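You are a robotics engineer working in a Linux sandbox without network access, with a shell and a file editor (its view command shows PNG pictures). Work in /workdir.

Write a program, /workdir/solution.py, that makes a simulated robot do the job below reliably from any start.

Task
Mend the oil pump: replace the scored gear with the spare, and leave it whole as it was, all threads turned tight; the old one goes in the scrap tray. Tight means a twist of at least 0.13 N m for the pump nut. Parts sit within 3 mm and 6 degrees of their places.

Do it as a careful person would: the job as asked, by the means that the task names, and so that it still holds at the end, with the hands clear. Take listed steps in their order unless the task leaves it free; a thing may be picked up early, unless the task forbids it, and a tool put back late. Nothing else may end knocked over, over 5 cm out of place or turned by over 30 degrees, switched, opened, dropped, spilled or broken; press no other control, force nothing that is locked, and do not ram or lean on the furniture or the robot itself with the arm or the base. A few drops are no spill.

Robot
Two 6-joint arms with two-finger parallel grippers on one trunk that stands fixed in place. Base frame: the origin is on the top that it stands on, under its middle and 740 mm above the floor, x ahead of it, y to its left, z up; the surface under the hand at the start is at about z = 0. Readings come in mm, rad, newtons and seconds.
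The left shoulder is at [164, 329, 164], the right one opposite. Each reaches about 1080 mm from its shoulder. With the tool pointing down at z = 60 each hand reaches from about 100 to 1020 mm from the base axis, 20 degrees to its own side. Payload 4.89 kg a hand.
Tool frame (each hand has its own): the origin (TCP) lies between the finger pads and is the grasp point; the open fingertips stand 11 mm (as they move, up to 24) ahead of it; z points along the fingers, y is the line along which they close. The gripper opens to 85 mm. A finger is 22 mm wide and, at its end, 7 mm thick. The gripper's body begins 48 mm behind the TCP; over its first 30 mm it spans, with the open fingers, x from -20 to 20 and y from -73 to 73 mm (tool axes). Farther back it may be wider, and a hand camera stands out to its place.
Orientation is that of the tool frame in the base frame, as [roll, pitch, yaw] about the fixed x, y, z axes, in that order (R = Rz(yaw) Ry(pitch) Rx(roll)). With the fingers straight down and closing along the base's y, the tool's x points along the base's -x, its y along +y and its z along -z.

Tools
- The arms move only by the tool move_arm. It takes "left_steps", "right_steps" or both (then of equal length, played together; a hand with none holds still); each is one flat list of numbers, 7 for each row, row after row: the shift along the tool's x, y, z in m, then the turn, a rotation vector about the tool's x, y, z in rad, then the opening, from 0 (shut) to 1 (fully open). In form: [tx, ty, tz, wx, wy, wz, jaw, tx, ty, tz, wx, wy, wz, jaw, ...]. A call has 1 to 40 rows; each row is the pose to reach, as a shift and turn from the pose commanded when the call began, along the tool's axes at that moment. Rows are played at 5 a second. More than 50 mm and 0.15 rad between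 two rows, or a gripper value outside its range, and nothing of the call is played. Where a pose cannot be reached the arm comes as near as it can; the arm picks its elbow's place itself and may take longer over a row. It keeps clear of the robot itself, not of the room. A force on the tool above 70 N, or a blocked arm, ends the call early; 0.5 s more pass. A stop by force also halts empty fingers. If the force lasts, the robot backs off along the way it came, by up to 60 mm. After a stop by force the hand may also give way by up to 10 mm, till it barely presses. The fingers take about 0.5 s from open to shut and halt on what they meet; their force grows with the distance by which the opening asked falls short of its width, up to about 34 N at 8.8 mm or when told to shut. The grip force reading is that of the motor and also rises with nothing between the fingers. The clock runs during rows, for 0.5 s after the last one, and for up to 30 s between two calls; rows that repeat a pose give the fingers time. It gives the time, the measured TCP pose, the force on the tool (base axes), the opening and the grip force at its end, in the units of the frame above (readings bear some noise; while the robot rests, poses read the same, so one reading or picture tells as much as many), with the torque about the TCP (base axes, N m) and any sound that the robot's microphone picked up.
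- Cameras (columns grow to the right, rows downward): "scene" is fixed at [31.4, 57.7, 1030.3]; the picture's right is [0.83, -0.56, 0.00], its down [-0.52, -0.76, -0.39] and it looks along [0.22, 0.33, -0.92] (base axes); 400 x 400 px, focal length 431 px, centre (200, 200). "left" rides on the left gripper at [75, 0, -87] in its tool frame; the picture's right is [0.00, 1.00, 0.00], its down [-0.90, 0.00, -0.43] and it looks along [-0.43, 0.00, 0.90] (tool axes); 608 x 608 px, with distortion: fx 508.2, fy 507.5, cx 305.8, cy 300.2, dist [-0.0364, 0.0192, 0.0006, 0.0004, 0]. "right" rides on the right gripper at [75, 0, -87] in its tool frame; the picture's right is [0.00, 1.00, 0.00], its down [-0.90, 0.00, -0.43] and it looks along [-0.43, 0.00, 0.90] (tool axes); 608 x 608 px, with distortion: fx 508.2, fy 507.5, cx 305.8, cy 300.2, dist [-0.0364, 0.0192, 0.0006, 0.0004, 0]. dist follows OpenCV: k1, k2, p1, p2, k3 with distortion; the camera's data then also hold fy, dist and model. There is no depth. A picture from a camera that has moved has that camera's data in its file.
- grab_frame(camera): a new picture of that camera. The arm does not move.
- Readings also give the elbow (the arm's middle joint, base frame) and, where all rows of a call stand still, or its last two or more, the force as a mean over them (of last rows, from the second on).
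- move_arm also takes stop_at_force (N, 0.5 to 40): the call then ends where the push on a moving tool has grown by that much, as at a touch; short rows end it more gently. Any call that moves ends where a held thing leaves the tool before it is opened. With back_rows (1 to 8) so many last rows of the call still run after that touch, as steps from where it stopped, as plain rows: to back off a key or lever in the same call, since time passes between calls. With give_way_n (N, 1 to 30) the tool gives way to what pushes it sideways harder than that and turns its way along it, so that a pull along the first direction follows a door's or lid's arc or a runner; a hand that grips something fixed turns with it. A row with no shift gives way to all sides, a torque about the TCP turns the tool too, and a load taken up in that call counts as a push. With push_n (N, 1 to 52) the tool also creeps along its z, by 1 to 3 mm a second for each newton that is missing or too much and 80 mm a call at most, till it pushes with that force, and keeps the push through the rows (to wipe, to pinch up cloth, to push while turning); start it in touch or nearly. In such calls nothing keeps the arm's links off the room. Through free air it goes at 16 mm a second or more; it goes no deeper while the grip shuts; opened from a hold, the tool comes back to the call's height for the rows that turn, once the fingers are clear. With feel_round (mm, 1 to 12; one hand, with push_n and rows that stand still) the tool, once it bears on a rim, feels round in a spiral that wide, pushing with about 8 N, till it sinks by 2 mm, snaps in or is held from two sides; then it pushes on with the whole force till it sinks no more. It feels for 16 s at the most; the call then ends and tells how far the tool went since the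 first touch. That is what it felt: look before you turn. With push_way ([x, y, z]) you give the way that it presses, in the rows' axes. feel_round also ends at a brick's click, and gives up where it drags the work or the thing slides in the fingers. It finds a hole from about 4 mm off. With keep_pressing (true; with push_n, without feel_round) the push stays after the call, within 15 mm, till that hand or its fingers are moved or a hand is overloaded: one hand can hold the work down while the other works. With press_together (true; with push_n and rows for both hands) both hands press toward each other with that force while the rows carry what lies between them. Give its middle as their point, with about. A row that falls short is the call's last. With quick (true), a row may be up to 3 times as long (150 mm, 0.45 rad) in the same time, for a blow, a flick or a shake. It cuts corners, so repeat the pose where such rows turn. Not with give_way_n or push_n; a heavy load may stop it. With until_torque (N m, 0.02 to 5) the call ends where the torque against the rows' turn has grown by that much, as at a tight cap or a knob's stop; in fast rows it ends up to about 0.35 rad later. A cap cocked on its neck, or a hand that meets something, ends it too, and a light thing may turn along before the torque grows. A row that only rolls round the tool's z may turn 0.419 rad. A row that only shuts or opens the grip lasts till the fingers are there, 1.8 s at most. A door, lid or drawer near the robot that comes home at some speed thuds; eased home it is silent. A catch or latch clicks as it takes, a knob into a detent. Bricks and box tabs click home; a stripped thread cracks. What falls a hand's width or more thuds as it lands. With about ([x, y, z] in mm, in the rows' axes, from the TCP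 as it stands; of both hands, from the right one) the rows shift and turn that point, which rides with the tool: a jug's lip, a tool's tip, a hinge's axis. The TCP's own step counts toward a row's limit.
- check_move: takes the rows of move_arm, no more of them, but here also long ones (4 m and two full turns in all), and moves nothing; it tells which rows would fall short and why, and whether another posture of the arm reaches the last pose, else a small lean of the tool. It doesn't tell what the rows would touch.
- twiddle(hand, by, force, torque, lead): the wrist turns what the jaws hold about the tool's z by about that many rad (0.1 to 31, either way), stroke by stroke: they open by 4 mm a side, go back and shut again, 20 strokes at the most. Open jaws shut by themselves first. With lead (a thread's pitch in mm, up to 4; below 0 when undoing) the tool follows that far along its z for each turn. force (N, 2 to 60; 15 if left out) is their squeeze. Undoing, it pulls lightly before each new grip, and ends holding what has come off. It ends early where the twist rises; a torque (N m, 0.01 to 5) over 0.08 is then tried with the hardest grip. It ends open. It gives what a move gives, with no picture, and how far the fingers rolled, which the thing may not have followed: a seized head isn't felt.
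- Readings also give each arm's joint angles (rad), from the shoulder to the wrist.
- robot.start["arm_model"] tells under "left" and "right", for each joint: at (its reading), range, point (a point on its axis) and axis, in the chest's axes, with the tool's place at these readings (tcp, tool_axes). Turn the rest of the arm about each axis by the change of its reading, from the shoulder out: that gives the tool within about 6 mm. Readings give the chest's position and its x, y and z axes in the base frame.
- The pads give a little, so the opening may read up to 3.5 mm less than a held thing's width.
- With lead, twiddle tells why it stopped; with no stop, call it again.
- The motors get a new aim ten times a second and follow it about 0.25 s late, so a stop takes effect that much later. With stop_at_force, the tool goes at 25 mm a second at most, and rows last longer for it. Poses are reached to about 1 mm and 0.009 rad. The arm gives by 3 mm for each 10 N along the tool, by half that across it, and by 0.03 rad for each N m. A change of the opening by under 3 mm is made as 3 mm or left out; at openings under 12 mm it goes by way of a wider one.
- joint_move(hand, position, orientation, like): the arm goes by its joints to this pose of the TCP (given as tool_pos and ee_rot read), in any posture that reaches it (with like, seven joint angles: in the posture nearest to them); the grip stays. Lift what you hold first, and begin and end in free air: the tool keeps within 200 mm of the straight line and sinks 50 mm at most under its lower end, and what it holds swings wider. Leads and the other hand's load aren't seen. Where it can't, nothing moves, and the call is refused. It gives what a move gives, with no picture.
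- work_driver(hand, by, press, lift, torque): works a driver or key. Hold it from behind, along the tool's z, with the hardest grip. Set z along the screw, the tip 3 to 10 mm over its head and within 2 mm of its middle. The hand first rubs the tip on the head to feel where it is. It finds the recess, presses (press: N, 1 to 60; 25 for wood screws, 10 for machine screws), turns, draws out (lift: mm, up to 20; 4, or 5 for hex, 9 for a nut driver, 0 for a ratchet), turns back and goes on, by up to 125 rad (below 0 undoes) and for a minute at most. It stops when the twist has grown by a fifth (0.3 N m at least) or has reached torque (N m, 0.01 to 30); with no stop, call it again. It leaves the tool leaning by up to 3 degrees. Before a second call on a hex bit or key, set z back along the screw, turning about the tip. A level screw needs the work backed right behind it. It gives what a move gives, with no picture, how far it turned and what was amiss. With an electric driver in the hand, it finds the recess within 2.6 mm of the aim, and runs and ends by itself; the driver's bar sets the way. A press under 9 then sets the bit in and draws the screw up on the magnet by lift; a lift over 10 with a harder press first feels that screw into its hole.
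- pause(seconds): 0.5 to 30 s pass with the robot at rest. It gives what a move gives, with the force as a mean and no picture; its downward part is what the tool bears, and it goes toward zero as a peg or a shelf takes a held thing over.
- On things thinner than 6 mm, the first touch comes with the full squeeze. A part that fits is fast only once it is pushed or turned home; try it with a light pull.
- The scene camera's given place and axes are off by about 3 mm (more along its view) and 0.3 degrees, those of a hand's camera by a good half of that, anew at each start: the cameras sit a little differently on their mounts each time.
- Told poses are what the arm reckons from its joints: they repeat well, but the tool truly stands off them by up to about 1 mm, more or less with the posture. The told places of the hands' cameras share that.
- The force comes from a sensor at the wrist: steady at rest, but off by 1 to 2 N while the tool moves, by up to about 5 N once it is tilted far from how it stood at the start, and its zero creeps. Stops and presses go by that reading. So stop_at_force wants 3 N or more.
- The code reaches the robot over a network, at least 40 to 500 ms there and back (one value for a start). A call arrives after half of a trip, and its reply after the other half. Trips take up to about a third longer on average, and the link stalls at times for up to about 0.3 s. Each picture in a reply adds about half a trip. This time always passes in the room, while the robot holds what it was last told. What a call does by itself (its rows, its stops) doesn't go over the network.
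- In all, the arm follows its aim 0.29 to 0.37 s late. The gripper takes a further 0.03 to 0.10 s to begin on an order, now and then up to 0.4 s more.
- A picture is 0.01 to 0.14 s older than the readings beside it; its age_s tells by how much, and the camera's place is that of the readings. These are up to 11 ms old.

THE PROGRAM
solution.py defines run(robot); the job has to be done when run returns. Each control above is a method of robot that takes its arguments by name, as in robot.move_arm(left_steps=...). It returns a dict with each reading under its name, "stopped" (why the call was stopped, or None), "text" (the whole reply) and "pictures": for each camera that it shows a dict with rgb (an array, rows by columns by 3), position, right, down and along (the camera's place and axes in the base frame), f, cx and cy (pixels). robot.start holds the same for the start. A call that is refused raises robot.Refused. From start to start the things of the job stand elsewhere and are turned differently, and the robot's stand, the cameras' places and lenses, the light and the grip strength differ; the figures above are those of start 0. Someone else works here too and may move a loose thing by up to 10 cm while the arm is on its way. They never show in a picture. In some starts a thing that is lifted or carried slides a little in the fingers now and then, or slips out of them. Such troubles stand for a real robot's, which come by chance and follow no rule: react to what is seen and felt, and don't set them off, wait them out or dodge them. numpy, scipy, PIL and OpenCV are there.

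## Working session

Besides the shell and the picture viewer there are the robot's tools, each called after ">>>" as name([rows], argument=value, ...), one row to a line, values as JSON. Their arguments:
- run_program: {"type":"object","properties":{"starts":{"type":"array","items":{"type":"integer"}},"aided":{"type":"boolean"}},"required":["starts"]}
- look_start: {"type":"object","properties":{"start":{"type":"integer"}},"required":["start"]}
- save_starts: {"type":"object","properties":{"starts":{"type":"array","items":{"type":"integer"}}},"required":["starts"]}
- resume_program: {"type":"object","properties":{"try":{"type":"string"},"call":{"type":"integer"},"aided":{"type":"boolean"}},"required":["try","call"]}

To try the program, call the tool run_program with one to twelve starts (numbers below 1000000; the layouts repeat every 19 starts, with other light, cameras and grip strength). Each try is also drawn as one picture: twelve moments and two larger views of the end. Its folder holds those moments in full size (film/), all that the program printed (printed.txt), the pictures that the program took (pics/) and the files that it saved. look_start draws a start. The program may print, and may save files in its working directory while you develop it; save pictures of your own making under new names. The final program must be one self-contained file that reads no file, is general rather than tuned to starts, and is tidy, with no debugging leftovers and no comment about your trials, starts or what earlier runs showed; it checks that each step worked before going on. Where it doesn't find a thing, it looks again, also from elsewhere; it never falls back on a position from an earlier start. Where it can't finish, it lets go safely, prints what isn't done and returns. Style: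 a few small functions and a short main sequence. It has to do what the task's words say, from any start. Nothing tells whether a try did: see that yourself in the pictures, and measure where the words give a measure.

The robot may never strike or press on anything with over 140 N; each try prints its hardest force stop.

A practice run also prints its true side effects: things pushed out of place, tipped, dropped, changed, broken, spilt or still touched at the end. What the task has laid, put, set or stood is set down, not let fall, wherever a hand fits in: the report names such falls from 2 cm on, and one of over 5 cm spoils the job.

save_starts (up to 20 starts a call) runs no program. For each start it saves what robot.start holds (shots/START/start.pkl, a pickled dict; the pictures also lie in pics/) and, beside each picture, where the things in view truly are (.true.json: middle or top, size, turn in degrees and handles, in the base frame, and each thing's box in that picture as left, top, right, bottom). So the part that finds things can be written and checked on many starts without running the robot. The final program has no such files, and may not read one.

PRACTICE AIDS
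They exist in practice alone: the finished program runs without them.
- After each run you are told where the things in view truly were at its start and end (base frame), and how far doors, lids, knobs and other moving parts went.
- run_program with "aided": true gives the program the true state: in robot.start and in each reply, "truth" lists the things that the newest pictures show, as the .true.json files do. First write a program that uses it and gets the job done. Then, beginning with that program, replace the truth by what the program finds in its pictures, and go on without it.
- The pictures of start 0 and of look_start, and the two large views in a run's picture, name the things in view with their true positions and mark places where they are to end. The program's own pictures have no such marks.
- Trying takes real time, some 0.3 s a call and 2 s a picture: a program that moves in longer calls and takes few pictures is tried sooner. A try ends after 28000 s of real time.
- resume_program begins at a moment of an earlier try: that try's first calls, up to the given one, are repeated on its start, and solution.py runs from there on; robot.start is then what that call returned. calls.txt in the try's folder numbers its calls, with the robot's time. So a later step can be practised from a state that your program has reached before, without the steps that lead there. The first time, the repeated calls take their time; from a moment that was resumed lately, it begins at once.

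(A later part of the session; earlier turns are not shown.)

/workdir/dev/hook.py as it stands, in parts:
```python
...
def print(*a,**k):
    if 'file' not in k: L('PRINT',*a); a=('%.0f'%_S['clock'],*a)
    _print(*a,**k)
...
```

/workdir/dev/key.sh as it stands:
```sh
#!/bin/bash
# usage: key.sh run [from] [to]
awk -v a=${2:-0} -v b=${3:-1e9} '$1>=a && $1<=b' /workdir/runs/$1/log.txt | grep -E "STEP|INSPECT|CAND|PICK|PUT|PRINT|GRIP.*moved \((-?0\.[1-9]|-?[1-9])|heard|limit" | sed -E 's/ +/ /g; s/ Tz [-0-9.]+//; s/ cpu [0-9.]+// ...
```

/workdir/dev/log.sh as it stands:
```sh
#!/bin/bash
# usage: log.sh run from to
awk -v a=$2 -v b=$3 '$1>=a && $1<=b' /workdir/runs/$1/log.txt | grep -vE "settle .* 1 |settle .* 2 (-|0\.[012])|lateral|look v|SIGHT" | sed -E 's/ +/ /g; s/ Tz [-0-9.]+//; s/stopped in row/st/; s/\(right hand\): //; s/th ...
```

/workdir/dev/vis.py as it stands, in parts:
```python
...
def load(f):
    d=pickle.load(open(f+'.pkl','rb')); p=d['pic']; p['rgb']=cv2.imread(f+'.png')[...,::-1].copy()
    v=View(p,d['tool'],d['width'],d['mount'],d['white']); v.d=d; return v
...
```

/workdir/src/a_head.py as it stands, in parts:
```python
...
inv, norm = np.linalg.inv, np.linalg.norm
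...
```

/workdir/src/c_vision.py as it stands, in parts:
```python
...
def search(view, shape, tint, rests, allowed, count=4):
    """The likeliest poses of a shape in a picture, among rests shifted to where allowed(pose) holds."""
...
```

>>> run_program(starts=[4,5,9,10,12,13,16,20,21,22,25,26], aided=true)

```text
start 4: the program ran to its end; ended at 1106 s after 617 calls; force stops 0; side effects: none; picture: runs/032_start4/film.png
truly, at the start (base frame, mm): spare middle [155.0, 32.0, 29.0], turned 165.0 degrees; pump end plate middle [300.0, 105.0, 81.0], turned -90.0 degrees; pump nut middle [300.0, 165.0, 90.0], turned -90.0 degrees; pump nut middle [300.0, 45.0, 90.0], turned -90.0 degrees; scrap tray top [340.0, 365.0, 4.0], turned -90.0 degrees; leaflet middle [563.0, 161.0, 133.0], turned -92.0 degrees; scrap tray middle [340.0, 365.0, 13.0], turned -90.0 degrees
truly, at the end (base frame, mm): pump end plate middle [300.0, 105.0, 81.0], turned -90.0 degrees; pump nut middle [300.0, 165.0, 90.0], turned -71.0 degrees; pump nut middle [300.0, 45.0, 90.0], turned -130.0 degrees; scored gear middle [336.0, 350.0, 33.0], turned -177.0 degrees; scrap tray top [340.0, 365.0, 4.0], turned -90.0 degrees; gear block middle [210.0, 305.0, 12.0], turned -90.0 degrees; leaflet middle [563.0, 161.0, 133.0], turned -92.0 degrees; scrap tray middle [340.0, 365.0, 13.0], turned -90.0 degrees; outlet holder middle [205.0, -140.0, 40.0], turned -90.0 degrees
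166 INJECTED drop of first nut at (283.9 -3.5 96.4|113.8 1.0)
166 Trouble: the first nut slipped out of the fingers
389 INJECTED drop of second nut at (317.8 217.7 86.2|113.1 0.4)
389 Trouble: the second nut slipped out of the fingers
502 INJECTED drop of scored gear at (310.8 169.9 115.2|71.5 0.2)
502 Trouble: the scored gear slipped out of the fingers
780 Trouble: the spare gear is not in its seat
1106 The pump is mended.

start 5: the program ran to its end; ended at 2481 s after 1097 calls; force stops 1, the hardest at 100 N; side effects: none; picture: runs/032_start5/film.png
truly, at the start (base frame, mm): spare middle [353.0, 226.0, 29.0], turned 123.0 degrees; pump end plate middle [250.0, 105.0, 81.0], turned -90.0 degrees; pump nut middle [250.0, 165.0, 90.0], turned -90.0 degrees; pump nut middle [250.0, 45.0, 90.0], turned -90.0 degrees; leaflet middle [525.0, 211.0, 133.0], turned -97.0 degrees; scrap tray middle [290.0, 365.0, 13.0], turned -90.0 degrees; shop rag middle [858.0, 429.0, 154.0], its own corners [[855.0, 324.0, 143.0], [844.0, 427.0, 141.0], [885.0, 545.0, 141.0], [822.0, 419.0, 141.0]], 42% lying open; outlet holder middle [155.0, -140.0, 40.0], turned -90.0 degrees
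truly, at the end (base frame, mm): pump end plate middle [250.0, 105.0, 81.0], turned 90.0 degrees; pump nut middle [250.0, 45.0, 90.0], turned -159.0 degrees; pump nut middle [250.0, 165.0, 90.0], turned -162.0 degrees; scored gear middle [287.0, 352.0, 33.0], turned -70.0 degrees; scrap tray top [290.0, 365.0, 4.0], turned -90.0 degrees; gear block middle [160.0, 305.0, 12.0], turned -90.0 degrees; scrap tray middle [290.0, 365.0, 13.0], turned -90.0 degrees; leaflet middle [562.0, 145.0, 133.0], turned -50.0 degrees; outlet holder middle [155.0, -140.0, 40.0], turned -90.0 degrees
169 INJECTED drop of first nut at (241.3 28.9 115.4|157.9 0.3)
169 Trouble: the first nut slipped out of the fingers
379 INJECTED drop of end plate at (134.3 119.3 71.0|90.1 0.3)
379 Trouble: the end plate slipped out of the fingers
527 INJECTED drop of end plate at (69.1 142.4 74.1|98.0 6.5)
527 Trouble: the end plate slipped out of the fingers
911 INJECTED drop of spare gear at (329.5 197.0 32.9|50.0 24.0)
911 Trouble: the spare gear slipped out of the fingers
1305 Trouble: the arm was stopped in row 18 (right hand): the force on the tool passed its limit at 100 N (the readings are from after the stop); the commanded pose is now the measured one
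1620 Trouble: the first nut is no longer where it was
1985 Trouble: the second nut is nowhere to be seen
2131 Trouble: the second nut is no longer where it was
2323 Trouble: the second nut is nowhere to be seen
2481 The pump is mended.

start 9: the program ran to its end; ended at 1164 s after 608 calls; force stops 0; side effects: none; picture: runs/032_start9/film.png
truly, at the start (base frame, mm): spare middle [192.0, -3.0, 29.0], turned -157.0 degrees; pump end plate middle [300.0, 105.0, 81.0], turned -90.0 degrees; pump nut middle [300.0, 165.0, 90.0], turned -90.0 degrees; pump nut middle [300.0, 45.0, 90.0], turned -90.0 degrees; scrap tray top [173.0, 123.0, 4.0], turned -69.0 degrees; shop rag middle [908.0, 429.0, 154.0], its own corners [[905.0, 324.0, 143.0], [894.0, 427.0, 141.0], [935.0, 545.0, 141.0], [872.0, 419.0, 141.0]], 42% lying open; leaflet middle [509.0, 243.0, 133.0], turned -82.0 degrees; leaflet middle [539.0, -325.0, 133.0], turned -90.0 degrees; outlet holder middle [205.0, -140.0, 40.0], turned -90.0 degrees
truly, at the end (base frame, mm): pump end plate middle [300.0, 105.0, 81.0], turned -90.0 degrees; pump nut middle [300.0, 165.0, 90.0], turned -164.0 degrees; pump nut middle [300.0, 45.0, 90.0], turned -136.0 degrees; scored gear middle [170.0, 107.0, 33.0], turned -96.0 degrees; scrap tray top [173.0, 123.0, 4.0], turned -69.0 degrees; leaflet middle [509.0, 243.0, 133.0], turned -82.0 degrees; scrap tray middle [173.0, 123.0, 13.0], turned -69.0 degrees; gear block middle [210.0, 305.0, 12.0], turned -90.0 degrees; outlet holder middle [205.0, -140.0, 40.0], turned -90.0 degrees
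329 INJECTED drop of second nut at (320.7 230.7 64.0|74.5 1.0)
329 Trouble: the second nut slipped out of the fingers
509 INJECTED drop of spare gear at (228.0 29.0 65.6|39.8 0.1)
509 Trouble: the spare gear slipped out of the fingers
645 INJECTED drop of end plate at (178.1 -23.1 106.9|89.9 0.2)
645 Trouble: the end plate slipped out of the fingers
736 INJECTED drop of end plate at (76.9 -117.5 17.9|87.9 1.6)
736 Trouble: the end plate slipped out of the fingers
844 INJECTED drop of first nut at (218.9 -47.6 52.3|72.0 0.2)
844 Trouble: the first nut slipped out of the fingers
1164 The pump is mended.

start 10: the program ran to its end; ended at 1060 s after 599 calls; force stops 0; side effects: none; picture: runs/032_start10/film.png
truly, at the start (base frame, mm): spare middle [288.0, 206.0, 29.0], turned -86.0 degrees; pump end plate middle [350.0, 155.0, 81.0], turned -90.0 degrees; pump nut middle [350.0, 215.0, 90.0], turned -90.0 degrees; pump nut middle [350.0, 95.0, 90.0], turned -90.0 degrees; scrap tray top [390.0, 415.0, 4.0], turned -90.0 degrees; outlet holder middle [255.0, -90.0, 40.0], turned -90.0 degrees; leaflet middle [568.0, 264.0, 133.0], turned -88.0 degrees; outlet holder middle [255.0, -165.0, 40.0], turned -90.0 degrees; scrap tray middle [390.0, 415.0, 13.0], turned -90.0 degrees; outlet holder middle [255.0, -240.0, 40.0], turned -90.0 degrees; gear block middle [260.0, 355.0, 12.0], turned -90.0 degrees
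truly, at the end (base frame, mm): pump end plate middle [350.0, 155.0, 81.0], turned -90.0 degrees; pump nut middle [350.0, 215.0, 90.0], turned 163.0 degrees; pump nut middle [350.0, 95.0, 90.0], turned -69.0 degrees; scored gear middle [385.0, 401.0, 33.0], turned 151.0 degrees; scrap tray top [390.0, 415.0, 4.0], turned -90.0 degrees; leaflet middle [572.0, 265.0, 133.0], turned -88.0 degrees; gear block middle [260.0, 355.0, 12.0], turned -90.0 degrees; scrap tray middle [390.0, 415.0, 13.0], turned -90.0 degrees; outlet holder middle [255.0, -90.0, 40.0], turned -90.0 degrees
164 INJECTED drop of first nut at (333.8 52.4 104.8|121.4 1.5)
164 Trouble: the first nut slipped out of the fingers
453 INJECTED drop of scored gear at (359.3 208.5 115.6|71.0 0.2)
453 Trouble: the scored gear slipped out of the fingers
861 Trouble: the second nut slipped out of the fingers
876 Trouble: the fingers missed the second nut
1060 The pump is mended.

start 12: the program ran to its end; ended at 1251 s after 599 calls; force stops 0; side effects: none; picture: runs/032_start12/film.png
truly, at the start (base frame, mm): spare middle [323.0, 139.0, 29.0], turned -55.0 degrees; pump end plate middle [250.0, 55.0, 81.0], turned -90.0 degrees; pump nut middle [250.0, 115.0, 90.0], turned -90.0 degrees; pump nut middle [250.0, -5.0, 90.0], turned -90.0 degrees; scrap tray top [290.0, 315.0, 4.0], turned -90.0 degrees; leaflet middle [515.0, 111.0, 133.0], turned -100.0 degrees; starter motor middle [849.0, -111.0, 182.0], turned -100.0 degrees; scrap tray middle [290.0, 315.0, 13.0], turned -90.0 degrees; water pump middle [857.0, 159.0, 179.0], turned -70.0 degrees; shop rag middle [858.0, 379.0, 154.0], its own corners [[855.0, 274.0, 143.0], [844.0, 377.0, 141.0], [885.0, 495.0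, 141.0], [822.0, 369.0, 141.0]], 42% lying open; leaflet middle [489.0, -375.0, 133.0], turned -90.0 degrees
truly, at the end (base frame, mm): pump end plate middle [250.0, 55.0, 81.0], turned -90.0 degrees; pump nut middle [250.0, 115.0, 90.0], turned -134.0 degrees; pump nut middle [250.0, -5.0, 90.0], turned -14.0 degrees; scored gear middle [286.0, 301.0, 33.0], turned -102.0 degrees; scrap tray top [290.0, 315.0, 4.0], turned -90.0 degrees; gear block middle [160.0, 255.0, 12.0], turned -90.0 degrees; scrap tray middle [290.0, 315.0, 13.0], turned -90.0 degrees; leaflet middle [519.0, 111.0, 133.0], turned -99.0 degrees; outlet holder middle [155.0, -190.0, 40.0], turned -90.0 degrees
350 INJECTED drop of second nut at (271.8 180.6 65.8|98.5 0.1)
350 Trouble: the second nut slipped out of the fingers
427 INJECTED drop of end plate at (132.0 99.9 28.7|90.0 0.4)
427 Trouble: the end plate slipped out of the fingers
608 INJECTED drop of spare gear at (257.6 49.0 103.0|33.7 0.3)
608 Trouble: the spare gear slipped out of the fingers
912 INJECTED drop of first nut at (220.6 -74.9 61.4|51.0 0.1)
912 Trouble: the first nut slipped out of the fingers
1251 The pump is mended.

start 13: the program ran to its end; ended at 1413 s after 676 calls; force stops 0; side effects: none; picture: runs/032_start13/film.png
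truly, at the start (base frame, mm): spare middle [228.0, 112.0, 29.0], turned 82.0 degrees; pump end plate middle [350.0, 55.0, 81.0], turned -90.0 degrees; pump nut middle [350.0, 115.0, 90.0], turned -90.0 degrees; pump nut middle [350.0, -5.0, 90.0], turned -90.0 degrees; scrap tray top [390.0, 315.0, 4.0], turned -90.0 degrees; leaflet middle [592.0, 178.0, 133.0], turned -87.0 degrees; scrap tray middle [390.0, 315.0, 13.0], turned -90.0 degrees; gear block middle [260.0, 255.0, 12.0], turned -90.0 degrees; leaflet middle [589.0, -375.0, 133.0], turned -90.0 degrees; outlet holder middle [255.0, -190.0, 40.0], turned -90.0 degrees
truly, at the end (base frame, mm): pump end plate middle [350.0, 55.0, 81.0], turned -90.0 degrees; pump nut middle [350.0, 115.0, 90.0], turned -131.0 degrees; pump nut middle [350.0, -5.0, 90.0], turned 111.0 degrees; scored gear middle [385.0, 301.0, 33.0], turned -78.0 degrees; scrap tray top [390.0, 315.0, 4.0], turned -90.0 degrees; gear block middle [260.0, 255.0, 12.0], turned -90.0 degrees; leaflet middle [592.0, 178.0, 133.0], turned -87.0 degrees; scrap tray middle [390.0, 315.0, 13.0], turned -90.0 degrees; outlet holder middle [255.0, -190.0, 40.0], turned -90.0 degrees
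346 INJECTED drop of second nut at (378.6 210.9 14.6|60.4 0.5)
346 Trouble: the second nut slipped out of the fingers
545 INJECTED drop of spare gear at (349.8 38.4 88.0|35.9 0.3)
545 Trouble: the spare gear slipped out of the fingers
758 Trouble: the end plate slipped out of the fingers
789 INJECTED drop of end plate at (242.7 91.1 74.9|-89.7 1.6)
789 Trouble: the end plate slipped out of the fingers
863 Trouble: the end plate slipped out of the fingers
928 INJECTED drop of end plate at (314.5 46.7 116.2|-89.9 0.3)
928 Trouble: the end plate slipped out of the fingers
1413 The pump is mended.

start 16: the program ran to its end; ended at 1143 s after 599 calls; force stops 0; side effects: none; picture: runs/032_start16/film.png
truly, at the start (base frame, mm): spare middle [457.0, 158.0, 29.0], turned -30.0 degrees; pump end plate middle [350.0, 55.0, 81.0], turned -90.0 degrees; pump nut middle [350.0, 115.0, 90.0], turned -90.0 degrees; pump nut middle [350.0, -5.0, 90.0], turned -90.0 degrees; scrap tray top [390.0, 315.0, 4.0], turned -90.0 degrees; leaflet middle [643.0, 64.0, 133.0], turned -89.0 degrees; scrap tray middle [390.0, 315.0, 13.0], turned -90.0 degrees; outlet holder middle [255.0, -190.0, 40.0], turned -90.0 degrees; leaflet middle [589.0, -375.0, 133.0], turned -90.0 degrees; outlet holder middle [255.0, -265.0, 40.0], turned -90.0 degrees
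truly, at the end (base frame, mm): spare middle [350.0, 38.0, 59.0], turned 73.0 degrees; pump end plate middle [349.0, 55.0, 81.0], turned -90.0 degrees; pump nut middle [350.0, 115.0, 90.0], turned -128.0 degrees; pump nut middle [350.0, -5.0, 90.0], turned -163.0 degrees; scored gear middle [384.0, 302.0, 33.0], turned -79.0 degrees; scrap tray top [390.0, 315.0, 4.0], turned -90.0 degrees; outlet holder middle [255.0, -190.0, 40.0], turned -90.0 degrees; leaflet middle [643.0, 64.0, 133.0], turned -89.0 degrees; outlet holder middle [255.0, -265.0, 40.0], turned -90.0 degrees; gear block middle [260.0, 255.0, 12.0], turned -90.0 degrees; scrap tray middle [390.0, 315.0, 13.0], turned -90.0 degrees
462 INJECTED drop of spare gear at (407.8 105.3 85.8|20.0 0.4)
462 Trouble: the spare gear slipped out of the fingers
621 Trouble: the end plate is no longer where it was
680 INJECTED drop of end plate at (219.0 98.3 73.2|89.7 0.3)
680 Trouble: the end plate slipped out of the fingers
735 INJECTED drop of end plate at (113.7 101.7 14.9|90.1 0.3)
735 Trouble: the end plate slipped out of the fingers
795 Trouble: the end plate slipped out of the fingers
1143 The pump is mended.

start 20: the program ran to its end; ended at 1244 s after 576 calls; force stops 0; side effects: none; picture: runs/032_start20/film.png
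truly, at the start (base frame, mm): spare middle [245.0, 124.0, 29.0], turned 112.0 degrees; pump end plate middle [350.0, 55.0, 81.0], turned -90.0 degrees; pump nut middle [350.0, 115.0, 90.0], turned -90.0 degrees; pump nut middle [350.0, -5.0, 90.0], turned -90.0 degrees; scrap tray top [390.0, 315.0, 4.0], turned -90.0 degrees; leaflet middle [603.0, 126.0, 133.0], turned -85.0 degrees; scrap tray middle [390.0, 315.0, 13.0], turned -90.0 degrees; leaflet middle [589.0, -375.0, 133.0], turned -90.0 degrees; gear block middle [260.0, 255.0, 12.0], turned -90.0 degrees
truly, at the end (base frame, mm): pump end plate middle [350.0, 55.0, 81.0], turned -90.0 degrees; pump nut middle [350.0, 115.0, 90.0], turned -129.0 degrees; pump nut middle [350.0, -5.0, 90.0], turned -161.0 degrees; scored gear middle [385.0, 301.0, 33.0], turned -77.0 degrees; scrap tray top [390.0, 315.0, 4.0], turned -90.0 degrees; gear block middle [260.0, 255.0, 12.0], turned -90.0 degrees; leaflet middle [603.0, 126.0, 133.0], turned -85.0 degrees; scrap tray middle [390.0, 315.0, 13.0], turned -90.0 degrees
502 INJECTED drop of spare gear at (291.8 86.4 86.0|18.6 0.3)
502 Trouble: the spare gear slipped out of the fingers
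752 INJECTED drop of end plate at (214.2 55.5 101.4|90.2 0.0)
752 Trouble: the end plate slipped out of the fingers
781 INJECTED drop of end plate at (343.6 56.8 116.3|-82.4 0.1)
781 Trouble: the end plate slipped out of the fingers
877 Trouble: the end plate slipped out of the fingers
1244 The pump is mended.

start 21: the program ran to its end; ended at 950 s after 504 calls; force stops 0; side effects: none; picture: runs/032_start21/film.png
truly, at the start (base frame, mm): spare middle [120.0, 152.0, 29.0], turned 74.0 degrees; pump end plate middle [350.0, 55.0, 81.0], turned -90.0 degrees; pump nut middle [350.0, 115.0, 90.0], turned -90.0 degrees; pump nut middle [350.0, -5.0, 90.0], turned -90.0 degrees; scrap tray top [397.0, 212.0, 4.0], turned -95.0 degrees; leaflet middle [616.0, 116.0, 133.0], turned -82.0 degrees; outlet holder middle [255.0, -190.0, 40.0], turned -90.0 degrees; leaflet middle [589.0, -375.0, 133.0], turned -90.0 degrees; outlet holder middle [255.0, -265.0, 40.0], turned -90.0 degrees
truly, at the end (base frame, mm): pump end plate middle [350.0, 55.0, 81.0], turned -90.0 degrees; pump nut middle [350.0, 115.0, 90.0], turned 165.0 degrees; pump nut middle [350.0, -5.0, 90.0], turned -134.0 degrees; scored gear middle [391.0, 198.0, 33.0], turned -83.0 degrees; scrap tray top [397.0, 212.0, 4.0], turned -95.0 degrees; scrap tray middle [397.0, 212.0, 13.0], turned -95.0 degrees; gear block middle [260.0, 255.0, 12.0], turned -90.0 degrees; leaflet middle [616.0, 116.0, 133.0], turned -82.0 degrees; outlet holder middle [255.0, -190.0, 40.0], turned -90.0 degrees
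449 INJECTED drop of spare gear at (195.8 113.7 53.5|13.6 0.3)
449 Trouble: the spare gear slipped out of the fingers
950 The pump is mended.

start 22: the program ran to its end; ended at 1608 s after 667 calls; force stops 0; side effects: none; picture: runs/032_start22/film.png
truly, at the start (base frame, mm): spare middle [365.0, 206.0, 29.0], turned 144.0 degrees; pump end plate middle [350.0, 55.0, 81.0], turned -90.0 degrees; pump nut middle [350.0, 115.0, 90.0], turned -90.0 degrees; pump nut middle [350.0, -5.0, 90.0], turned -90.0 degrees; scrap tray top [390.0, 315.0, 4.0], turned -90.0 degrees; leaflet middle [574.0, 135.0, 133.0], turned -86.0 degrees; scrap tray middle [390.0, 315.0, 13.0], turned -90.0 degrees; outlet holder middle [255.0, -190.0, 40.0], turned -90.0 degrees; gear block middle [260.0, 255.0, 12.0], turned -90.0 degrees
truly, at the end (base frame, mm): spare middle [350.0, 38.0, 59.0], turned 180.0 degrees; pump end plate middle [350.0, 55.0, 81.0], turned 90.0 degrees; pump nut middle [350.0, 115.0, 90.0], turned -159.0 degrees; pump nut middle [350.0, -5.0, 90.0], turned 19.0 degrees; scored gear middle [386.0, 301.0, 33.0], turned -80.0 degrees; scrap tray top [390.0, 315.0, 4.0], turned -90.0 degrees; leaflet middle [579.0, 135.0, 133.0], turned -86.0 degrees; gear block middle [260.0, 255.0, 12.0], turned -90.0 degrees; scrap tray middle [390.0, 315.0, 13.0], turned -90.0 degrees
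412 INJECTED drop of end plate at (256.4 53.8 90.0|-90.2 0.1)
412 Trouble: the end plate slipped out of the fingers
502 INJECTED drop of end plate at (190.4 124.6 163.8|-94.0 141.3)
502 Trouble: the end plate slipped out of the fingers
752 INJECTED drop of spare gear at (351.0 50.3 106.4|33.1 0.2)
752 Trouble: the spare gear slipped out of the fingers
863 Trouble: the spare gear slipped out of the fingers
1329 Trouble: the second nut slipped out of the fingers
1608 The pump is mended.

start 25: the program ran to its end; ended at 1056 s after 507 calls; force stops 0; side effects: none; picture: runs/032_start25/film.png
truly, at the start (base frame, mm): spare middle [268.0, 39.0, 29.0], turned 157.0 degrees; pump end plate middle [350.0, 55.0, 81.0], turned -90.0 degrees; pump nut middle [350.0, 115.0, 90.0], turned -90.0 degrees; pump nut middle [350.0, -5.0, 90.0], turned -90.0 degrees; scrap tray top [390.0, 315.0, 4.0], turned -90.0 degrees; leaflet middle [606.0, 158.0, 133.0], turned -96.0 degrees; scrap tray middle [390.0, 315.0, 13.0], turned -90.0 degrees; gear block middle [260.0, 255.0, 12.0], turned -90.0 degrees; outlet holder middle [255.0, -190.0, 40.0], turned -90.0 degrees
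truly, at the end (base frame, mm): pump end plate middle [350.0, 55.0, 81.0], turned -90.0 degrees; pump nut middle [350.0, 115.0, 90.0], turned 108.0 degrees; pump nut middle [350.0, -5.0, 90.0], turned -162.0 degrees; scored gear middle [383.0, 303.0, 33.0], turned -78.0 degrees; scrap tray top [390.0, 315.0, 4.0], turned -90.0 degrees; outlet holder middle [255.0, -190.0, 40.0], turned -90.0 degrees; leaflet middle [606.0, 158.0, 133.0], turned -96.0 degrees; outlet holder middle [255.0, -265.0, 40.0], turned -90.0 degrees; gear block middle [260.0, 255.0, 12.0], turned -90.0 degrees; scrap tray middle [390.0, 315.0, 13.0], turned -90.0 degrees
398 INJECTED drop of end plate at (190.3 75.1 100.4|-90.0 0.3)
398 Trouble: the end plate slipped out of the fingers
579 INJECTED drop of spare gear at (348.8 38.3 85.3|35.7 0.5)
579 Trouble: the spare gear slipped out of the fingers
1055 The pump is mended.

start 26: the program ran to its end; ended at 1367 s after 732 calls; force stops 0; side effects: none; picture: runs/032_start26/film.png
truly, at the start (base frame, mm): spare middle [415.0, 153.0, 29.0], turned -76.0 degrees; pump end plate middle [350.0, 55.0, 81.0], turned -90.0 degrees; pump nut middle [350.0, 115.0, 90.0], turned -90.0 degrees; pump nut middle [350.0, -5.0, 90.0], turned -90.0 degrees; scrap tray top [390.0, 315.0, 4.0], turned -90.0 degrees; leaflet middle [606.0, 144.0, 133.0], turned -80.0 degrees; leaflet middle [589.0, -375.0, 133.0], turned -90.0 degrees; scrap tray middle [390.0, 315.0, 13.0], turned -90.0 degrees
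truly, at the end (base frame, mm): pump end plate middle [350.0, 55.0, 81.0], turned -90.0 degrees; pump nut middle [350.0, 115.0, 90.0], turned 170.0 degrees; pump nut middle [350.0, -5.0, 90.0], turned -70.0 degrees; scored gear middle [384.0, 299.0, 33.0], turned -45.0 degrees; scrap tray top [391.0, 313.0, 4.0], turned -91.0 degrees; leaflet middle [617.0, 145.0, 133.0], turned -82.0 degrees; gear block middle [260.0, 255.0, 12.0], turned -90.0 degrees; scrap tray middle [391.0, 313.0, 13.0], turned -91.0 degrees
376 INJECTED drop of scored gear at (357.6 99.6 115.7|-109.9 0.2)
376 Trouble: the scored gear slipped out of the fingers
582 Trouble: the scored gear does not stand up
718 INJECTED drop of spare gear at (398.6 123.5 89.4|42.0 0.3)
718 Trouble: the spare gear slipped out of the fingers
833 Trouble: the arm was stopped in row 30 (right hand): the arm was blocked; the commanded pose is now the measured one
1057 INJECTED drop of end plate at (241.1 4.0 47.5|-90.1 0.0)
1057 Trouble: the end plate slipped out of the fingers
1367 The pump is mended.
```

```bash
cd /workdir; cat > dev/leaf.py <<'E'
import pickle,glob,re,sys,numpy as np
for run in sys.argv[1:]:
  for d in sorted(glob.glob('/workdir/runs/'+run)):
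    last={}; out=[]; plate=None
    for l in open(d+'/log.txt'):
        m=re.search(r'look (v\d+)',l)
        if not m: continue
        t=float(l.split()[0])
        for th in pickle.load(open(f'{d}/{m.group(1)}.pkl','rb'))['truth'] or []:
            if th['name']=='pump end plate': plate=th['yaw']
            if th['name'] in('leaflet','gear block','outlet holder') and 'centre' in th:
                k=(th['name'],th['centre'][1]>-100 if th['name']=='leaflet' else round(th['centre'][1]/75+.5) if th['name'][0]=='o' else 0); c=np.array(th['centre'])
                if k in last and np.linalg.norm(c-last[k][1])>1.5: out.append('%s %.0f-%.0f %s'%(k[0],last[k][0],t,(c-last[k][1])[:2]))
                last[k]=(t,c)
    if out or plate!=-90: print(d.split('/')[-1],'plate',plate,*out,sep=' | ')
E
python3 dev/leaf.py '032*' '02[013]_*'
```

```text
032_start10 | plate | -90.0 | leaflet 442-457 [4. 1.]
032_start12 | plate | -90.0 | leaflet 601-612 [4. 0.]
032_start22 | plate | 90.0 | leaflet 744-756 [4. 0.]
032_start26 | plate | -90.0 | leaflet 365-379 [11.  1.]
032_start5 | plate | 90.0 | leaflet 1271-1310 [ 49. -63.] | leaflet 1482-1500 [-12.  -3.]
023_start0 | plate | 90.0
023_start8 | plate | 90.0
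```

```bash
cd /workdir && for a in "10 442 457" "26 365 380" "12 601 612"; do set -- $a; echo == $1; dev/log.sh 032_start$1 $2 $3 140 | grep -vE "settle"; done; echo == 5;  dev/log.sh 032_start5 1262 1310 170 | grep -vE "settle"
```

```text
== 10
 442.7 #278 move 1 (350.3 138.7 143.4) y1.25 w 30.4 F (0.0 0.1 0.1) 
 445.9 #279 move 12 {'stop_at_force': 7} (350.5 138.8 98.1) y1.25 w 30.4 F (0.2 -0.3 0.6) 
 447.2 #280 move 2 (350.5 138.8 98.1) y1.25 w 13.6 F (0.0 -0.2 0.5) 
 447.2 #280 PICK scored gear (350.3 139.4 30.2|72.1 0.0) T scored gear (350 138 59) yaw -72.0 tilt 0 d=(0.3 1.4 0.2) w 13.6
 447.2 #281 choose 22 (384.46 401.37 71.53 1.18 0.00 -0.00) w 13.6 cost 2.7 cpu 0.1
 451.1 #282 move 15 {'stop_at_force': 20} (350.3 138.6 171.4) y1.25 w 13.6 F (-0.1 -0.1 -2.3) 
 453.0 #283 move 6 (359.1 208.3 183.5) y1.24 w 28.1 F (-0.1 -0.7 -0.2) 
 453.0 #283 PRINT INJECTED drop of scored gear at (359.3 208.5 115.6|71.0 0.2)
 453.0 #283 PRINT Trouble: the scored gear slipped out of the fingers
 453.9 #284 move 1 (359.1 208.2 183.5) y1.24 w 28.1 F (-0.2 -0.7 -0.2) 
 453.9 #285 choose 33 (367.02 377.13 158.68 1.03 -0.30 0.00) w 85.0 cost 1.2 cpu 0.0
 456.8 #286 move 6 (388.3 364.0 159.0) y1.03 w 85.2 F (-0.3 -0.4 -0.8) 
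== 26
 365.7 #231 move 1 (349.8 38.3 143.6) y1.00 w 30.7 F (-0.2 0.1 0.8) 
 368.8 #232 move 12 {'stop_at_force': 7} (349.8 38.9 98.3) y1.00 w 30.7 F (-0.3 0.2 0.9) 
 370.1 #233 move 2 (349.8 38.8 98.4) y1.00 w 13.9 F (0.2 -0.7 1.1) 
 370.1 #233 PICK scored gear (349.6 38.9 30.3|-107.9 0.0) T scored gear (350 38 59) yaw -72.0 tilt 0 d=(-0.4 0.9 0.3) w 13.9
 370.1 #234 choose 22 (384.03 304.83 71.69 0.86 0.00 0.00) w 13.9 cost 2.7 cpu 0.0
 373.9 #235 move 15 {'stop_at_force': 20} (349.3 38.5 171.1) y1.00 w 13.9 F (-0.1 -0.1 -2.0) 
 375.6 #236 move 5 (357.9 99.6 183.8) y0.96 w 28.4 F (-0.1 -0.5 0.2) 
 375.6 #236 PRINT INJECTED drop of scored gear at (357.6 99.6 115.7|-109.9 0.2)
 375.6 #236 PRINT Trouble: the scored gear slipped out of the fingers
 376.5 #237 move 1 (358.1 99.4 183.9) y0.96 w 28.4 F (-0.3 -0.8 0.2) 
 376.5 #238 choose 33 (390.12 318.51 165.49 1.03 -0.00 0.00) w 85.0 cost 0.0 cpu 0.0
 379.4 #239 move 8 (410.5 305.3 165.9) y1.03 w 85.3 F (-0.3 -0.3 0.4) 
== 12
 604.5 #318 move 5 {'stop_at_force': 20} (322.9 137.7 91.4) y0.82 w 13.6 F (0.0 0.4 -1.8) 
 608.2 #319 move 13 (257.1 48.6 171.1) y1.11 w 28.0 F (0.1 0.6 0.2) 
 608.2 #319 PRINT INJECTED drop of spare gear at (257.6 49.0 103.0|33.7 0.3)
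 608.2 #319 PRINT Trouble: the spare gear slipped out of the fingers
 609.4 #320 move 1 (257.3 48.7 170.9) y1.11 w 28.0 F (0.1 0.3 0.1) 
 612.0 #321 move 6 (250.1 71.1 149.9) y1.57 w 85.2 F (0.0 0.0 0.3) 
 612.0 #323 choose 33 (322.65 138.47 120.00 1.03 -0.00 0.00) w 85.0 cost 0.0 cpu 0.1
== 5
1269.2 #510 move 10 (232.5 168.0 120.0) y1.03 w 85.3 F (0.1 -0.5 1.7) 
1271.0 #512 move 4 (190.9 195.6 120.2) y1.03 w 85.3 F (-0.2 -0.8 0.4) 
1271.0 #513 INSPECT spare gear False None cpu 28.6
1271.0 #514 choose 33 (621.90 57.81 120.00 1.03 -0.00 0.00) w 85.0 cost 0.0 cpu 0.1
1305.1 #515 move 18 (634.7 43.6 162.7) y1.01 w 82.4 F (-4.0 -1.8 4.1) st 18 the force on the tool passed its limit at 100 N (the readings are from after t stops so far: 1
1305.1 #515 PRINT Trouble: the arm was st 18 the force on the tool passed its limit at 100 N (the readings are from after the stop)
1306.1 #516 move 1 (633.1 43.0 169.9) y1.01 w 85.3 F (-4.8 -1.2 2.1) stops so far: 1, the hardest at 100 N
1309.5 #517 move 13 (246.1 119.5 154.5) y1.58 w 85.3 F (-0.2 -1.7 1.2) stops so far: 1, the hardest at 100 N
```

```bash
cd /workdir && dev/key.sh 032_start5 905 1420 | cut -c1-150; awk '$1>=905 && $1<=1310' runs/032_start5/log.txt | grep -E "look v|CAND" | awk '{printf "%s ", $3=="look"?$4:"|"}'; cat dev/maps.py | head -30
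```

```text
 911.1 #440 PRINT INJECTED drop of spare gear at (329.5 197.0 32.9|50.0 24.0)
 911.1 #440 PRINT Trouble: the spare gear slipped out of the fingers
 921.3 #448 INSPECT spare gear False (344.5 94.7 20.5|172.6 89.2) T spare (376 221 22) yaw -172.0 tilt 124 d=(-28.9 -97.5 -1.1)
 957.2 #458 CAND spare gear (261.8 120.9 73.7|132.6 51.6) (216.3 65.2 87.7|180.0 90.0) (231.0 112.0 69.0|18.0 0.0)
 994.0 #463 INSPECT spare gear False None
1027.9 #468 INSPECT spare gear False None
1061.7 #473 INSPECT spare gear False None
1102.9 #483 CAND spare gear (253.5 68.4 106.8|74.7 123.8) (175.2 258.2 18.7|180.0 90.0) (427.3 52.0 4.7|-77.4 51.6)
1137.6 #488 INSPECT spare gear False None
1172.0 #493 INSPECT spare gear False None
1200.1 #498 INSPECT spare gear False None
1236.1 #508 CAND spare gear (234.0 176.3 4.7|-167.4 51.6) (645.2 51.6 37.8|-45.3 123.8) (205.5 67.2 -0.0|24.0 0.0)
1271.0 #513 INSPECT spare gear False None
1305.1 #515 move 18 (634.7 43.6 162.7) y1.01 w 82.4 F (-4.0 -1.8 4.1) st 18 the force on the tool passed its limit at 100 N (the readings are from aft
1305.1 #515 PRINT Trouble: the arm was st 18 the force on the tool passed its limit at 100 N (the readings are from after the stop)
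1321.5 #528 CAND spare gear (289.5 86.8 0.0|24.0 0.0) (213.5 29.5 -0.0|12.0 0.0) (285.7 29.4 -0.0|12.0 0.0)
1331.3 #533 INSPECT spare gear False None
1365.1 #538 INSPECT spare gear False None
1399.0 #543 INSPECT spare gear False None
v083 v084 v085 v086 v087 v088 | v089 v090 v091 v092 v093 v094 v095 v096 v097 | v098 v099 v100 v101 v102 v103 v104 v105 v106 | v107 v108 v109 exec(open('/workdir/dev/vis.py').read())
import re
def rebuild(run,t):
    d='/workdir/runs/'+run+'/'; b=None; group=[]; groups=[]; last=None
    for l in open(d+'log.txt'):
        if not re.match(r' *[\d.]+ #',l): continue
        if float(l.split()[0])>t: break
        m=re.search(r'look (v\d+)',l)
        if m:
            last=m.group(1); tool=pickle.load(open(d+last+'.pkl','rb'))['tool']
            if tool[2,3]>300: group.append(last)
            elif group: groups.append(group); group=[]
        if ('CAND' in l or 'STEP' in l) and group: groups.append(group); group=[]
    b=bench_of(load(d+last))
    for g in groups: b.note_bare([load(d+n) for n in g])
    return b
def draw(b,*without):
    dg=b.dangers(*without); im=cv2.applyColorMap((dg/270*255).astype(np.uint8),cv2.COLORMAP_JET)[...,::-1].copy(); im[dg==0]=255
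    im=cv2.resize(im[::-1,::-1],None,fx=2,fy=2,interpolation=cv2.INTER_NEAREST)
    for x in range(-100,800,100):
        for y in range(-400,700,100):
            i,j=b.cells(np.array([x,y])); cv2.circle(im,(int(2*(359-j)),int(2*(299-i))),4 if x==0 and y==0 else 2,(0,0,0),-1)
    return im
def mark(b,im,p,c=(255,0,255)):
    i,j=b.cells(np.array(p)); cv2.circle(im,(int(2*(359-j)),int(2*(299-i))),5,c,2)
```

```bash
cd /workdir; ls; ls src dev; wc -l src/*; cat src/a_head.py src/b_parts.py
```

```text
dev
pics
runs
shots
solution.py
src
start0
dev:
base.py
build.sh
e1.py
e10.py
e11.py
e2.py
e22.py
e23.py
e24.py
e3.py
e4.py
e5.py
e6.py
e7.py
e8.py
e9.py
eR.py
hook.py
insp.py
key.sh
leaf.py
log.sh
maps.py
mont.py
mounts.pkl
resume.py
t1.py
t10.py
t11.py
t12.py
t13.py
t14.py
t15.py
t16.py
t17.py
t18.py
t19.py
t2.py
t20.py
t21.py
t3.py
t4.py
t5.py
t6.py
t7.py
t8.py
t9.py
vis.py
vis0.py

src:
a_head.py
b_parts.py
c_vision.py
d_hand.py
e_bench.py
f_work.py
g_steps.py
   82 src/a_head.py
  148 src/b_parts.py
  199 src/c_vision.py
  170 src/d_hand.py
  144 src/e_bench.py
  357 src/f_work.py
  275 src/g_steps.py
 1375 total
"""Mend the gear oil pump: swap the scored gear for the spare and close the pump again.

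Lengths are in mm and poses are 4 x 4 matrices in the base frame. The right hand does the work.
Parts are found by laying their edge models over the pictures of that hand's camera.
"""
from contextlib import suppress
from dataclasses import dataclass
from itertools import product

import cv2
import numpy as np
from numpy.lib.stride_tricks import sliding_window_view
from scipy import ndimage
from scipy.optimize import least_squares
from scipy.spatial.transform import Rotation

PI = np.pi
inv, norm = np.linalg.inv, np.linalg.norm


class Failed(Exception):
    """A step did not work."""


class OutOfReach(Failed):
    """The arm fell short of a pose."""


# ---------------------------------------------------------------- poses

def shift(x=0.0, y=0.0, z=0.0):
    pose = np.eye(4)
    pose[:3, 3] = x, y, z
    return pose


def turn(x=0.0, y=0.0, z=0.0):
    return turned(Rotation.from_rotvec([x, y, z]))


def turned(rotation):
    pose = np.eye(4)
    pose[:3, :3] = rotation.as_matrix()
    return pose


def nudge(six):
    return shift(*six[:3]) @ turn(*six[3:])


def apply(pose, points):
    return np.asarray(points) @ pose[:3, :3].T + pose[:3, 3]


def place_of(pose):
    return pose[:3, 3].copy()


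def heading(pose):
    return np.arctan2(pose[1, 0], pose[0, 0])


def tilt(pose):
    return np.arccos(np.clip(pose[2, 2], -1, 1))


def wrap(angle, period=2 * PI):
    return (angle + period / 2) % period - period / 2


def score_of(hit):
    return hit[0]


def upright(pose):
    return shift(*place_of(pose)) @ turn(z=heading(pose))


def is_at(pose, goal, across, along):
    """Whether the pose is upright at the goal, within so many mm across and along its axis."""
    offset = place_of(inv(goal) @ pose)
    return norm(offset[:2]) < across and abs(offset[2]) < along and tilt(pose) < 0.1


# ---------------------------------------------------------------- the parts' shapes

def polygon(radius, corners, x, y, phase):
    angles = (np.arange(corners) + phase) * 2 * PI / corners
    return np.c_[x + radius * np.cos(angles), y + radius * np.sin(angles)]


def rounded(length, width, radius):
    """A rectangle with round corners."""
    outline = []
    for k, (sx, sy) in enumerate([(1, 1), (-1, 1), (-1, -1), (1, -1)]):
        for angle in (k + np.linspace(0, 1, 7 if radius else 1)) * PI / 2:
            outline.append((sx * (length / 2 - radius) + radius * np.cos(angle),
                            sy * (width / 2 - radius) + radius * np.sin(angle)))
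    return np.array(outline)


def toothed(slim=0.0):
    """The outline of a gear, with a tooth along x."""
    flank = np.array([(12.1, 1.8), (14.8, 2.3), (17.2, 1.7), (19.5, 0.5)]) * (1, 1 - slim)
    tooth = np.vstack([flank * (1, -1), flank[::-1]])
    return np.vstack([tooth @ turn(z=k * TOOTH)[:2, :2].T for k in range(10)])


def lathe(profile, corners=32, x=0.0, y=0.0, phase=0.0):
    return [(polygon(radius, corners, x, y, phase), z) for radius, z in profile]


def prism(outline, low, high):
    return [(outline, low), (outline, high)]


def outward(outline):
    sides = np.roll(outline, -1, 0) - outline
    return sides[:, ::-1] * (1, -1) / norm(sides, axis=1)[:, None]


def rim_edges(piece, spacing):
    """Rows of point, tangent and twice the outward direction, round each outline of a piece."""
    for outline, z in piece:
        lengths = norm(np.roll(outline, -1, 0) - outline, axis=1)
        ends, normals = np.cumsum(lengths), outward(outline)
        for s in np.arange(spacing / 2, ends[-1], spacing):
            k = np.searchsorted(ends, s)
            along = normals[k, ::-1] * (-1, 1)
            yield [*(outline[k] + along * (s - ends[k] + lengths[k])), z, *along, 0, *normals[k], *normals[k]]


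def side_edges(piece, spacing):
    """Rows of point, tangent and both faces' outward directions, up each corner of a piece."""
    for (below, z0), (above, z1) in zip(piece, piece[1:]):
        normals = outward(below)
        for k in range(len(below)):
            line = np.r_[above[k] - below[k], z1 - z0]
            for s in np.arange(spacing / 2, z1 - z0 - 0.5, spacing) / (z1 - z0):
                yield [*(np.r_[below[k], z0] + s * line), *line / norm(line),
                       *normals[k - 1], *normals[k]]


class Shape:
    """Edges and solid of a thing made of pieces and holes, each a stack of (outline, height)."""
    GRAIN = 0.8

    def __init__(self, pieces, holes=(), spacing=2.0):
        corners = np.vstack([np.c_[o, np.full(len(o), z)] for piece in pieces for o, z in piece])
        self.height, self.radius = corners[:, 2].max(), np.hypot(*corners[:, :2].T).max()
        self.low = corners.min(0) - 3
        self.size = np.ceil((corners.max(0) + 3 - self.low) / self.GRAIN).astype(int)
        self.solid = np.zeros(self.size[::-1], np.uint8)
        edges = []
        for piece, filled in [(piece, 1) for piece in pieces] + [(hole, 0) for hole in holes]:
            self.fill(piece, filled)
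            rows = np.array([*rim_edges(piece, spacing), *side_edges(piece, spacing)])
            edges.append(np.c_[rows[:, :6], rows[:, 6:] * (2 * filled - 1)])
        self.points, self.tangents, self.left, self.right = np.split(np.vstack(edges), [3, 6, 8], axis=1)
        bend = (self.left * self.right).sum(1)
        self.smooth = (bend > 0.6) & (np.abs(self.tangents[:, 2]) > 0.1)
        self.clear = self.points + np.c_[0.45 * (self.left + self.right), np.zeros(len(bend))]
        self.cloud = np.vstack([np.argwhere(self.solid[::3, ::3, ::3])[:, ::-1] * 3 * self.GRAIN + self.low,
                                self.points])
        self.core = ndimage.binary_erosion(self.solid, iterations=3)
        self.fringe = ndimage.binary_dilation(self.solid, iterations=2)

    def fill(self, piece, filled):
        heights = self.low[2] + np.arange(self.size[2]) * self.GRAIN
        for (below, z0), (above, z1) in zip(piece, piece[1:]):
            for k in np.flatnonzero((heights >= z0) & (heights < z1)):
                outline = below + (above - below) * (heights[k] - z0) / (z1 - z0)
                cells = np.round((outline - self.low[:2]) / self.GRAIN * 16).astype(np.int32)
                cv2.fillPoly(self.solid[k], [cells], filled, shift=4)

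    def cells(self, points):
        cells = ((points - self.low) / self.GRAIN + 0.5).astype(int).clip(0, self.size - 1)
        return cells[..., 2], cells[..., 1], cells[..., 0]

    def hides(self, points, eye):
        """Whether the solid stands between these points and the eye, all in its own frame."""
        rays = eye - points
        rays /= norm(rays, axis=1)[:, None]
        steps = np.r_[np.arange(1.5, 24, 1.0), np.arange(24, 2 * self.radius + self.height, 2.5)]
        return self.solid[self.cells(points[:, None] + rays[:, None] * steps[:, None])].any(1)

    def shown_from(self, eye, every=1):
        """The numbers of the edge points that show from the eye; smooth corners show only in profile."""
        rays = (eye - self.points)[:, :2]
        profile = (rays * self.left).sum(1) * (rays * self.right).sum(1) <= 0
        shown = np.flatnonzero(profile | ~self.smooth)[::every]
        return shown[~self.hides(self.clear[shown], eye)]


TOOTH, FLAT, PITCH = 2 * PI / 10, 2 * PI / 6, 1.5
STUD_X, SHAFT_X = 60.0, 16.0
GEAR_Z, PLATE_Z, NUT_Z, THREAD_Z, STUD_Z = 29.8, 71.0, 82.7, 91.8, 100.5

GEAR_PIECES = [lathe([(5.8, 0), (6.9, 1.1), (6.9, 56.9), (5.8, 58)]),
               [(toothed(0.7), 15.8), (toothed(), 16.7), (toothed(), 40.3)]]
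GEAR = Shape(GEAR_PIECES, spacing=1.5)
SHAFT, TEETH = (Shape([piece], spacing=1.0) for piece in GEAR_PIECES)
NUT = Shape([lathe([(10.4, 0), (10.4, 1.9)]), lathe([(9.8, 1.9), (9.8, 14.2), (8.9, 15)], 6, phase=0.5)],
            [lathe([(5.7, 0), (5.7, 15.1)])], spacing=1.2)
PLATE = Shape([[(rounded(150, 56, 24), 0), (rounded(150, 56, 24), 10.7), (rounded(148, 54, 23), 12)]]
              + [lathe([(12, 12), (12, 20.1), (10.5, 21.7)], x=x) for x in (-SHAFT_X, SHAFT_X)],
              [lathe([(5.6, 0), (5.6, 12)], x=x) for x in (-STUD_X, STUD_X)]
              + [lathe([(7.2, 0), (7.2, 17.5)], x=x) for x in (-SHAFT_X, SHAFT_X)])
BODY = Shape([prism(rounded(200.4, 100.4, 0), 0, 8), prism(rounded(150, 56, 24), 8, PLATE_Z)]
             + [lathe([(6.2, 8), (6.2, 13)], 6, x, y) for x in (-90, 90) for y in (-40, 40)]
             + [lathe([(5, PLATE_Z), (5, STUD_Z - 1.3), (3.8, STUD_Z)], x=x) for x in (-STUD_X, STUD_X)],
             [lathe([(radius, low), (radius, high)], x=x) for x in (-SHAFT_X, SHAFT_X)
              for radius, low, high in ((20.5, 45, PLATE_Z), (7.2, 28, 45))], spacing=3.0)
TRAY = Shape([prism(rounded(109, 109, 0), 0, 26)], [prism(rounded(103, 103, 0), 3.6, 26)], spacing=4.0)
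PORTS = Shape([lathe([(11, 0), (11, 96)], 12)])

# Where fingers can pinch a part however it lies: the middle of the pinch, its line and its width.
PINCHES = {
    GEAR: [((0, 0, 28), (*line, 0), 39) for line in polygon(1, 20, 0, 0, 0)[:10]] + [((0, 0, 29), (0, 0, 1), 58)]
          + [((0, 0, z), (*line, 0), 14) for z in (6, 52) for line in polygon(1, 12, 0, 0, 0)[:6]],
    NUT: [((0, 0, 8), (*line, 0), 19) for line in polygon(1, 12, 0, 0, 0)[:6]] + [((0, 0, 7.5), (0, 0, 1), 15)],
    PLATE: [((x, 0, 6), (0, 1, 0), 56) for x in (-45, -25, 0, 25, 45)] + [((0, 0, 17), (1, 0, 0), 56)]
           + [((x, y, 6), (0, 0, 1), 12) for x in (-42, 42) for y in (-16, 16)]}
# The tilt from which a part comes to stand when it is let go.
RIGHTS_ITSELF = {GEAR: 0.1, NUT: 0.6, PLATE: 1.35}
# How well its edges commonly agree with a picture of it, and the share of that which is proof enough.
CLARITY = {GEAR: 0.57, NUT: 0.74, PLATE: 0.82, TRAY: 0.8}
SURE = {GEAR: 0.56, NUT: 0.56, PLATE: 0.7, TRAY: 0.56}
# The tilts at which a fallen part comes to rest, the steadiest first.
FALLEN = {GEAR: (PI / 2, 0.9, 2.16), NUT: (1.72, PI), PLATE: (PI,), TRAY: ()}
```

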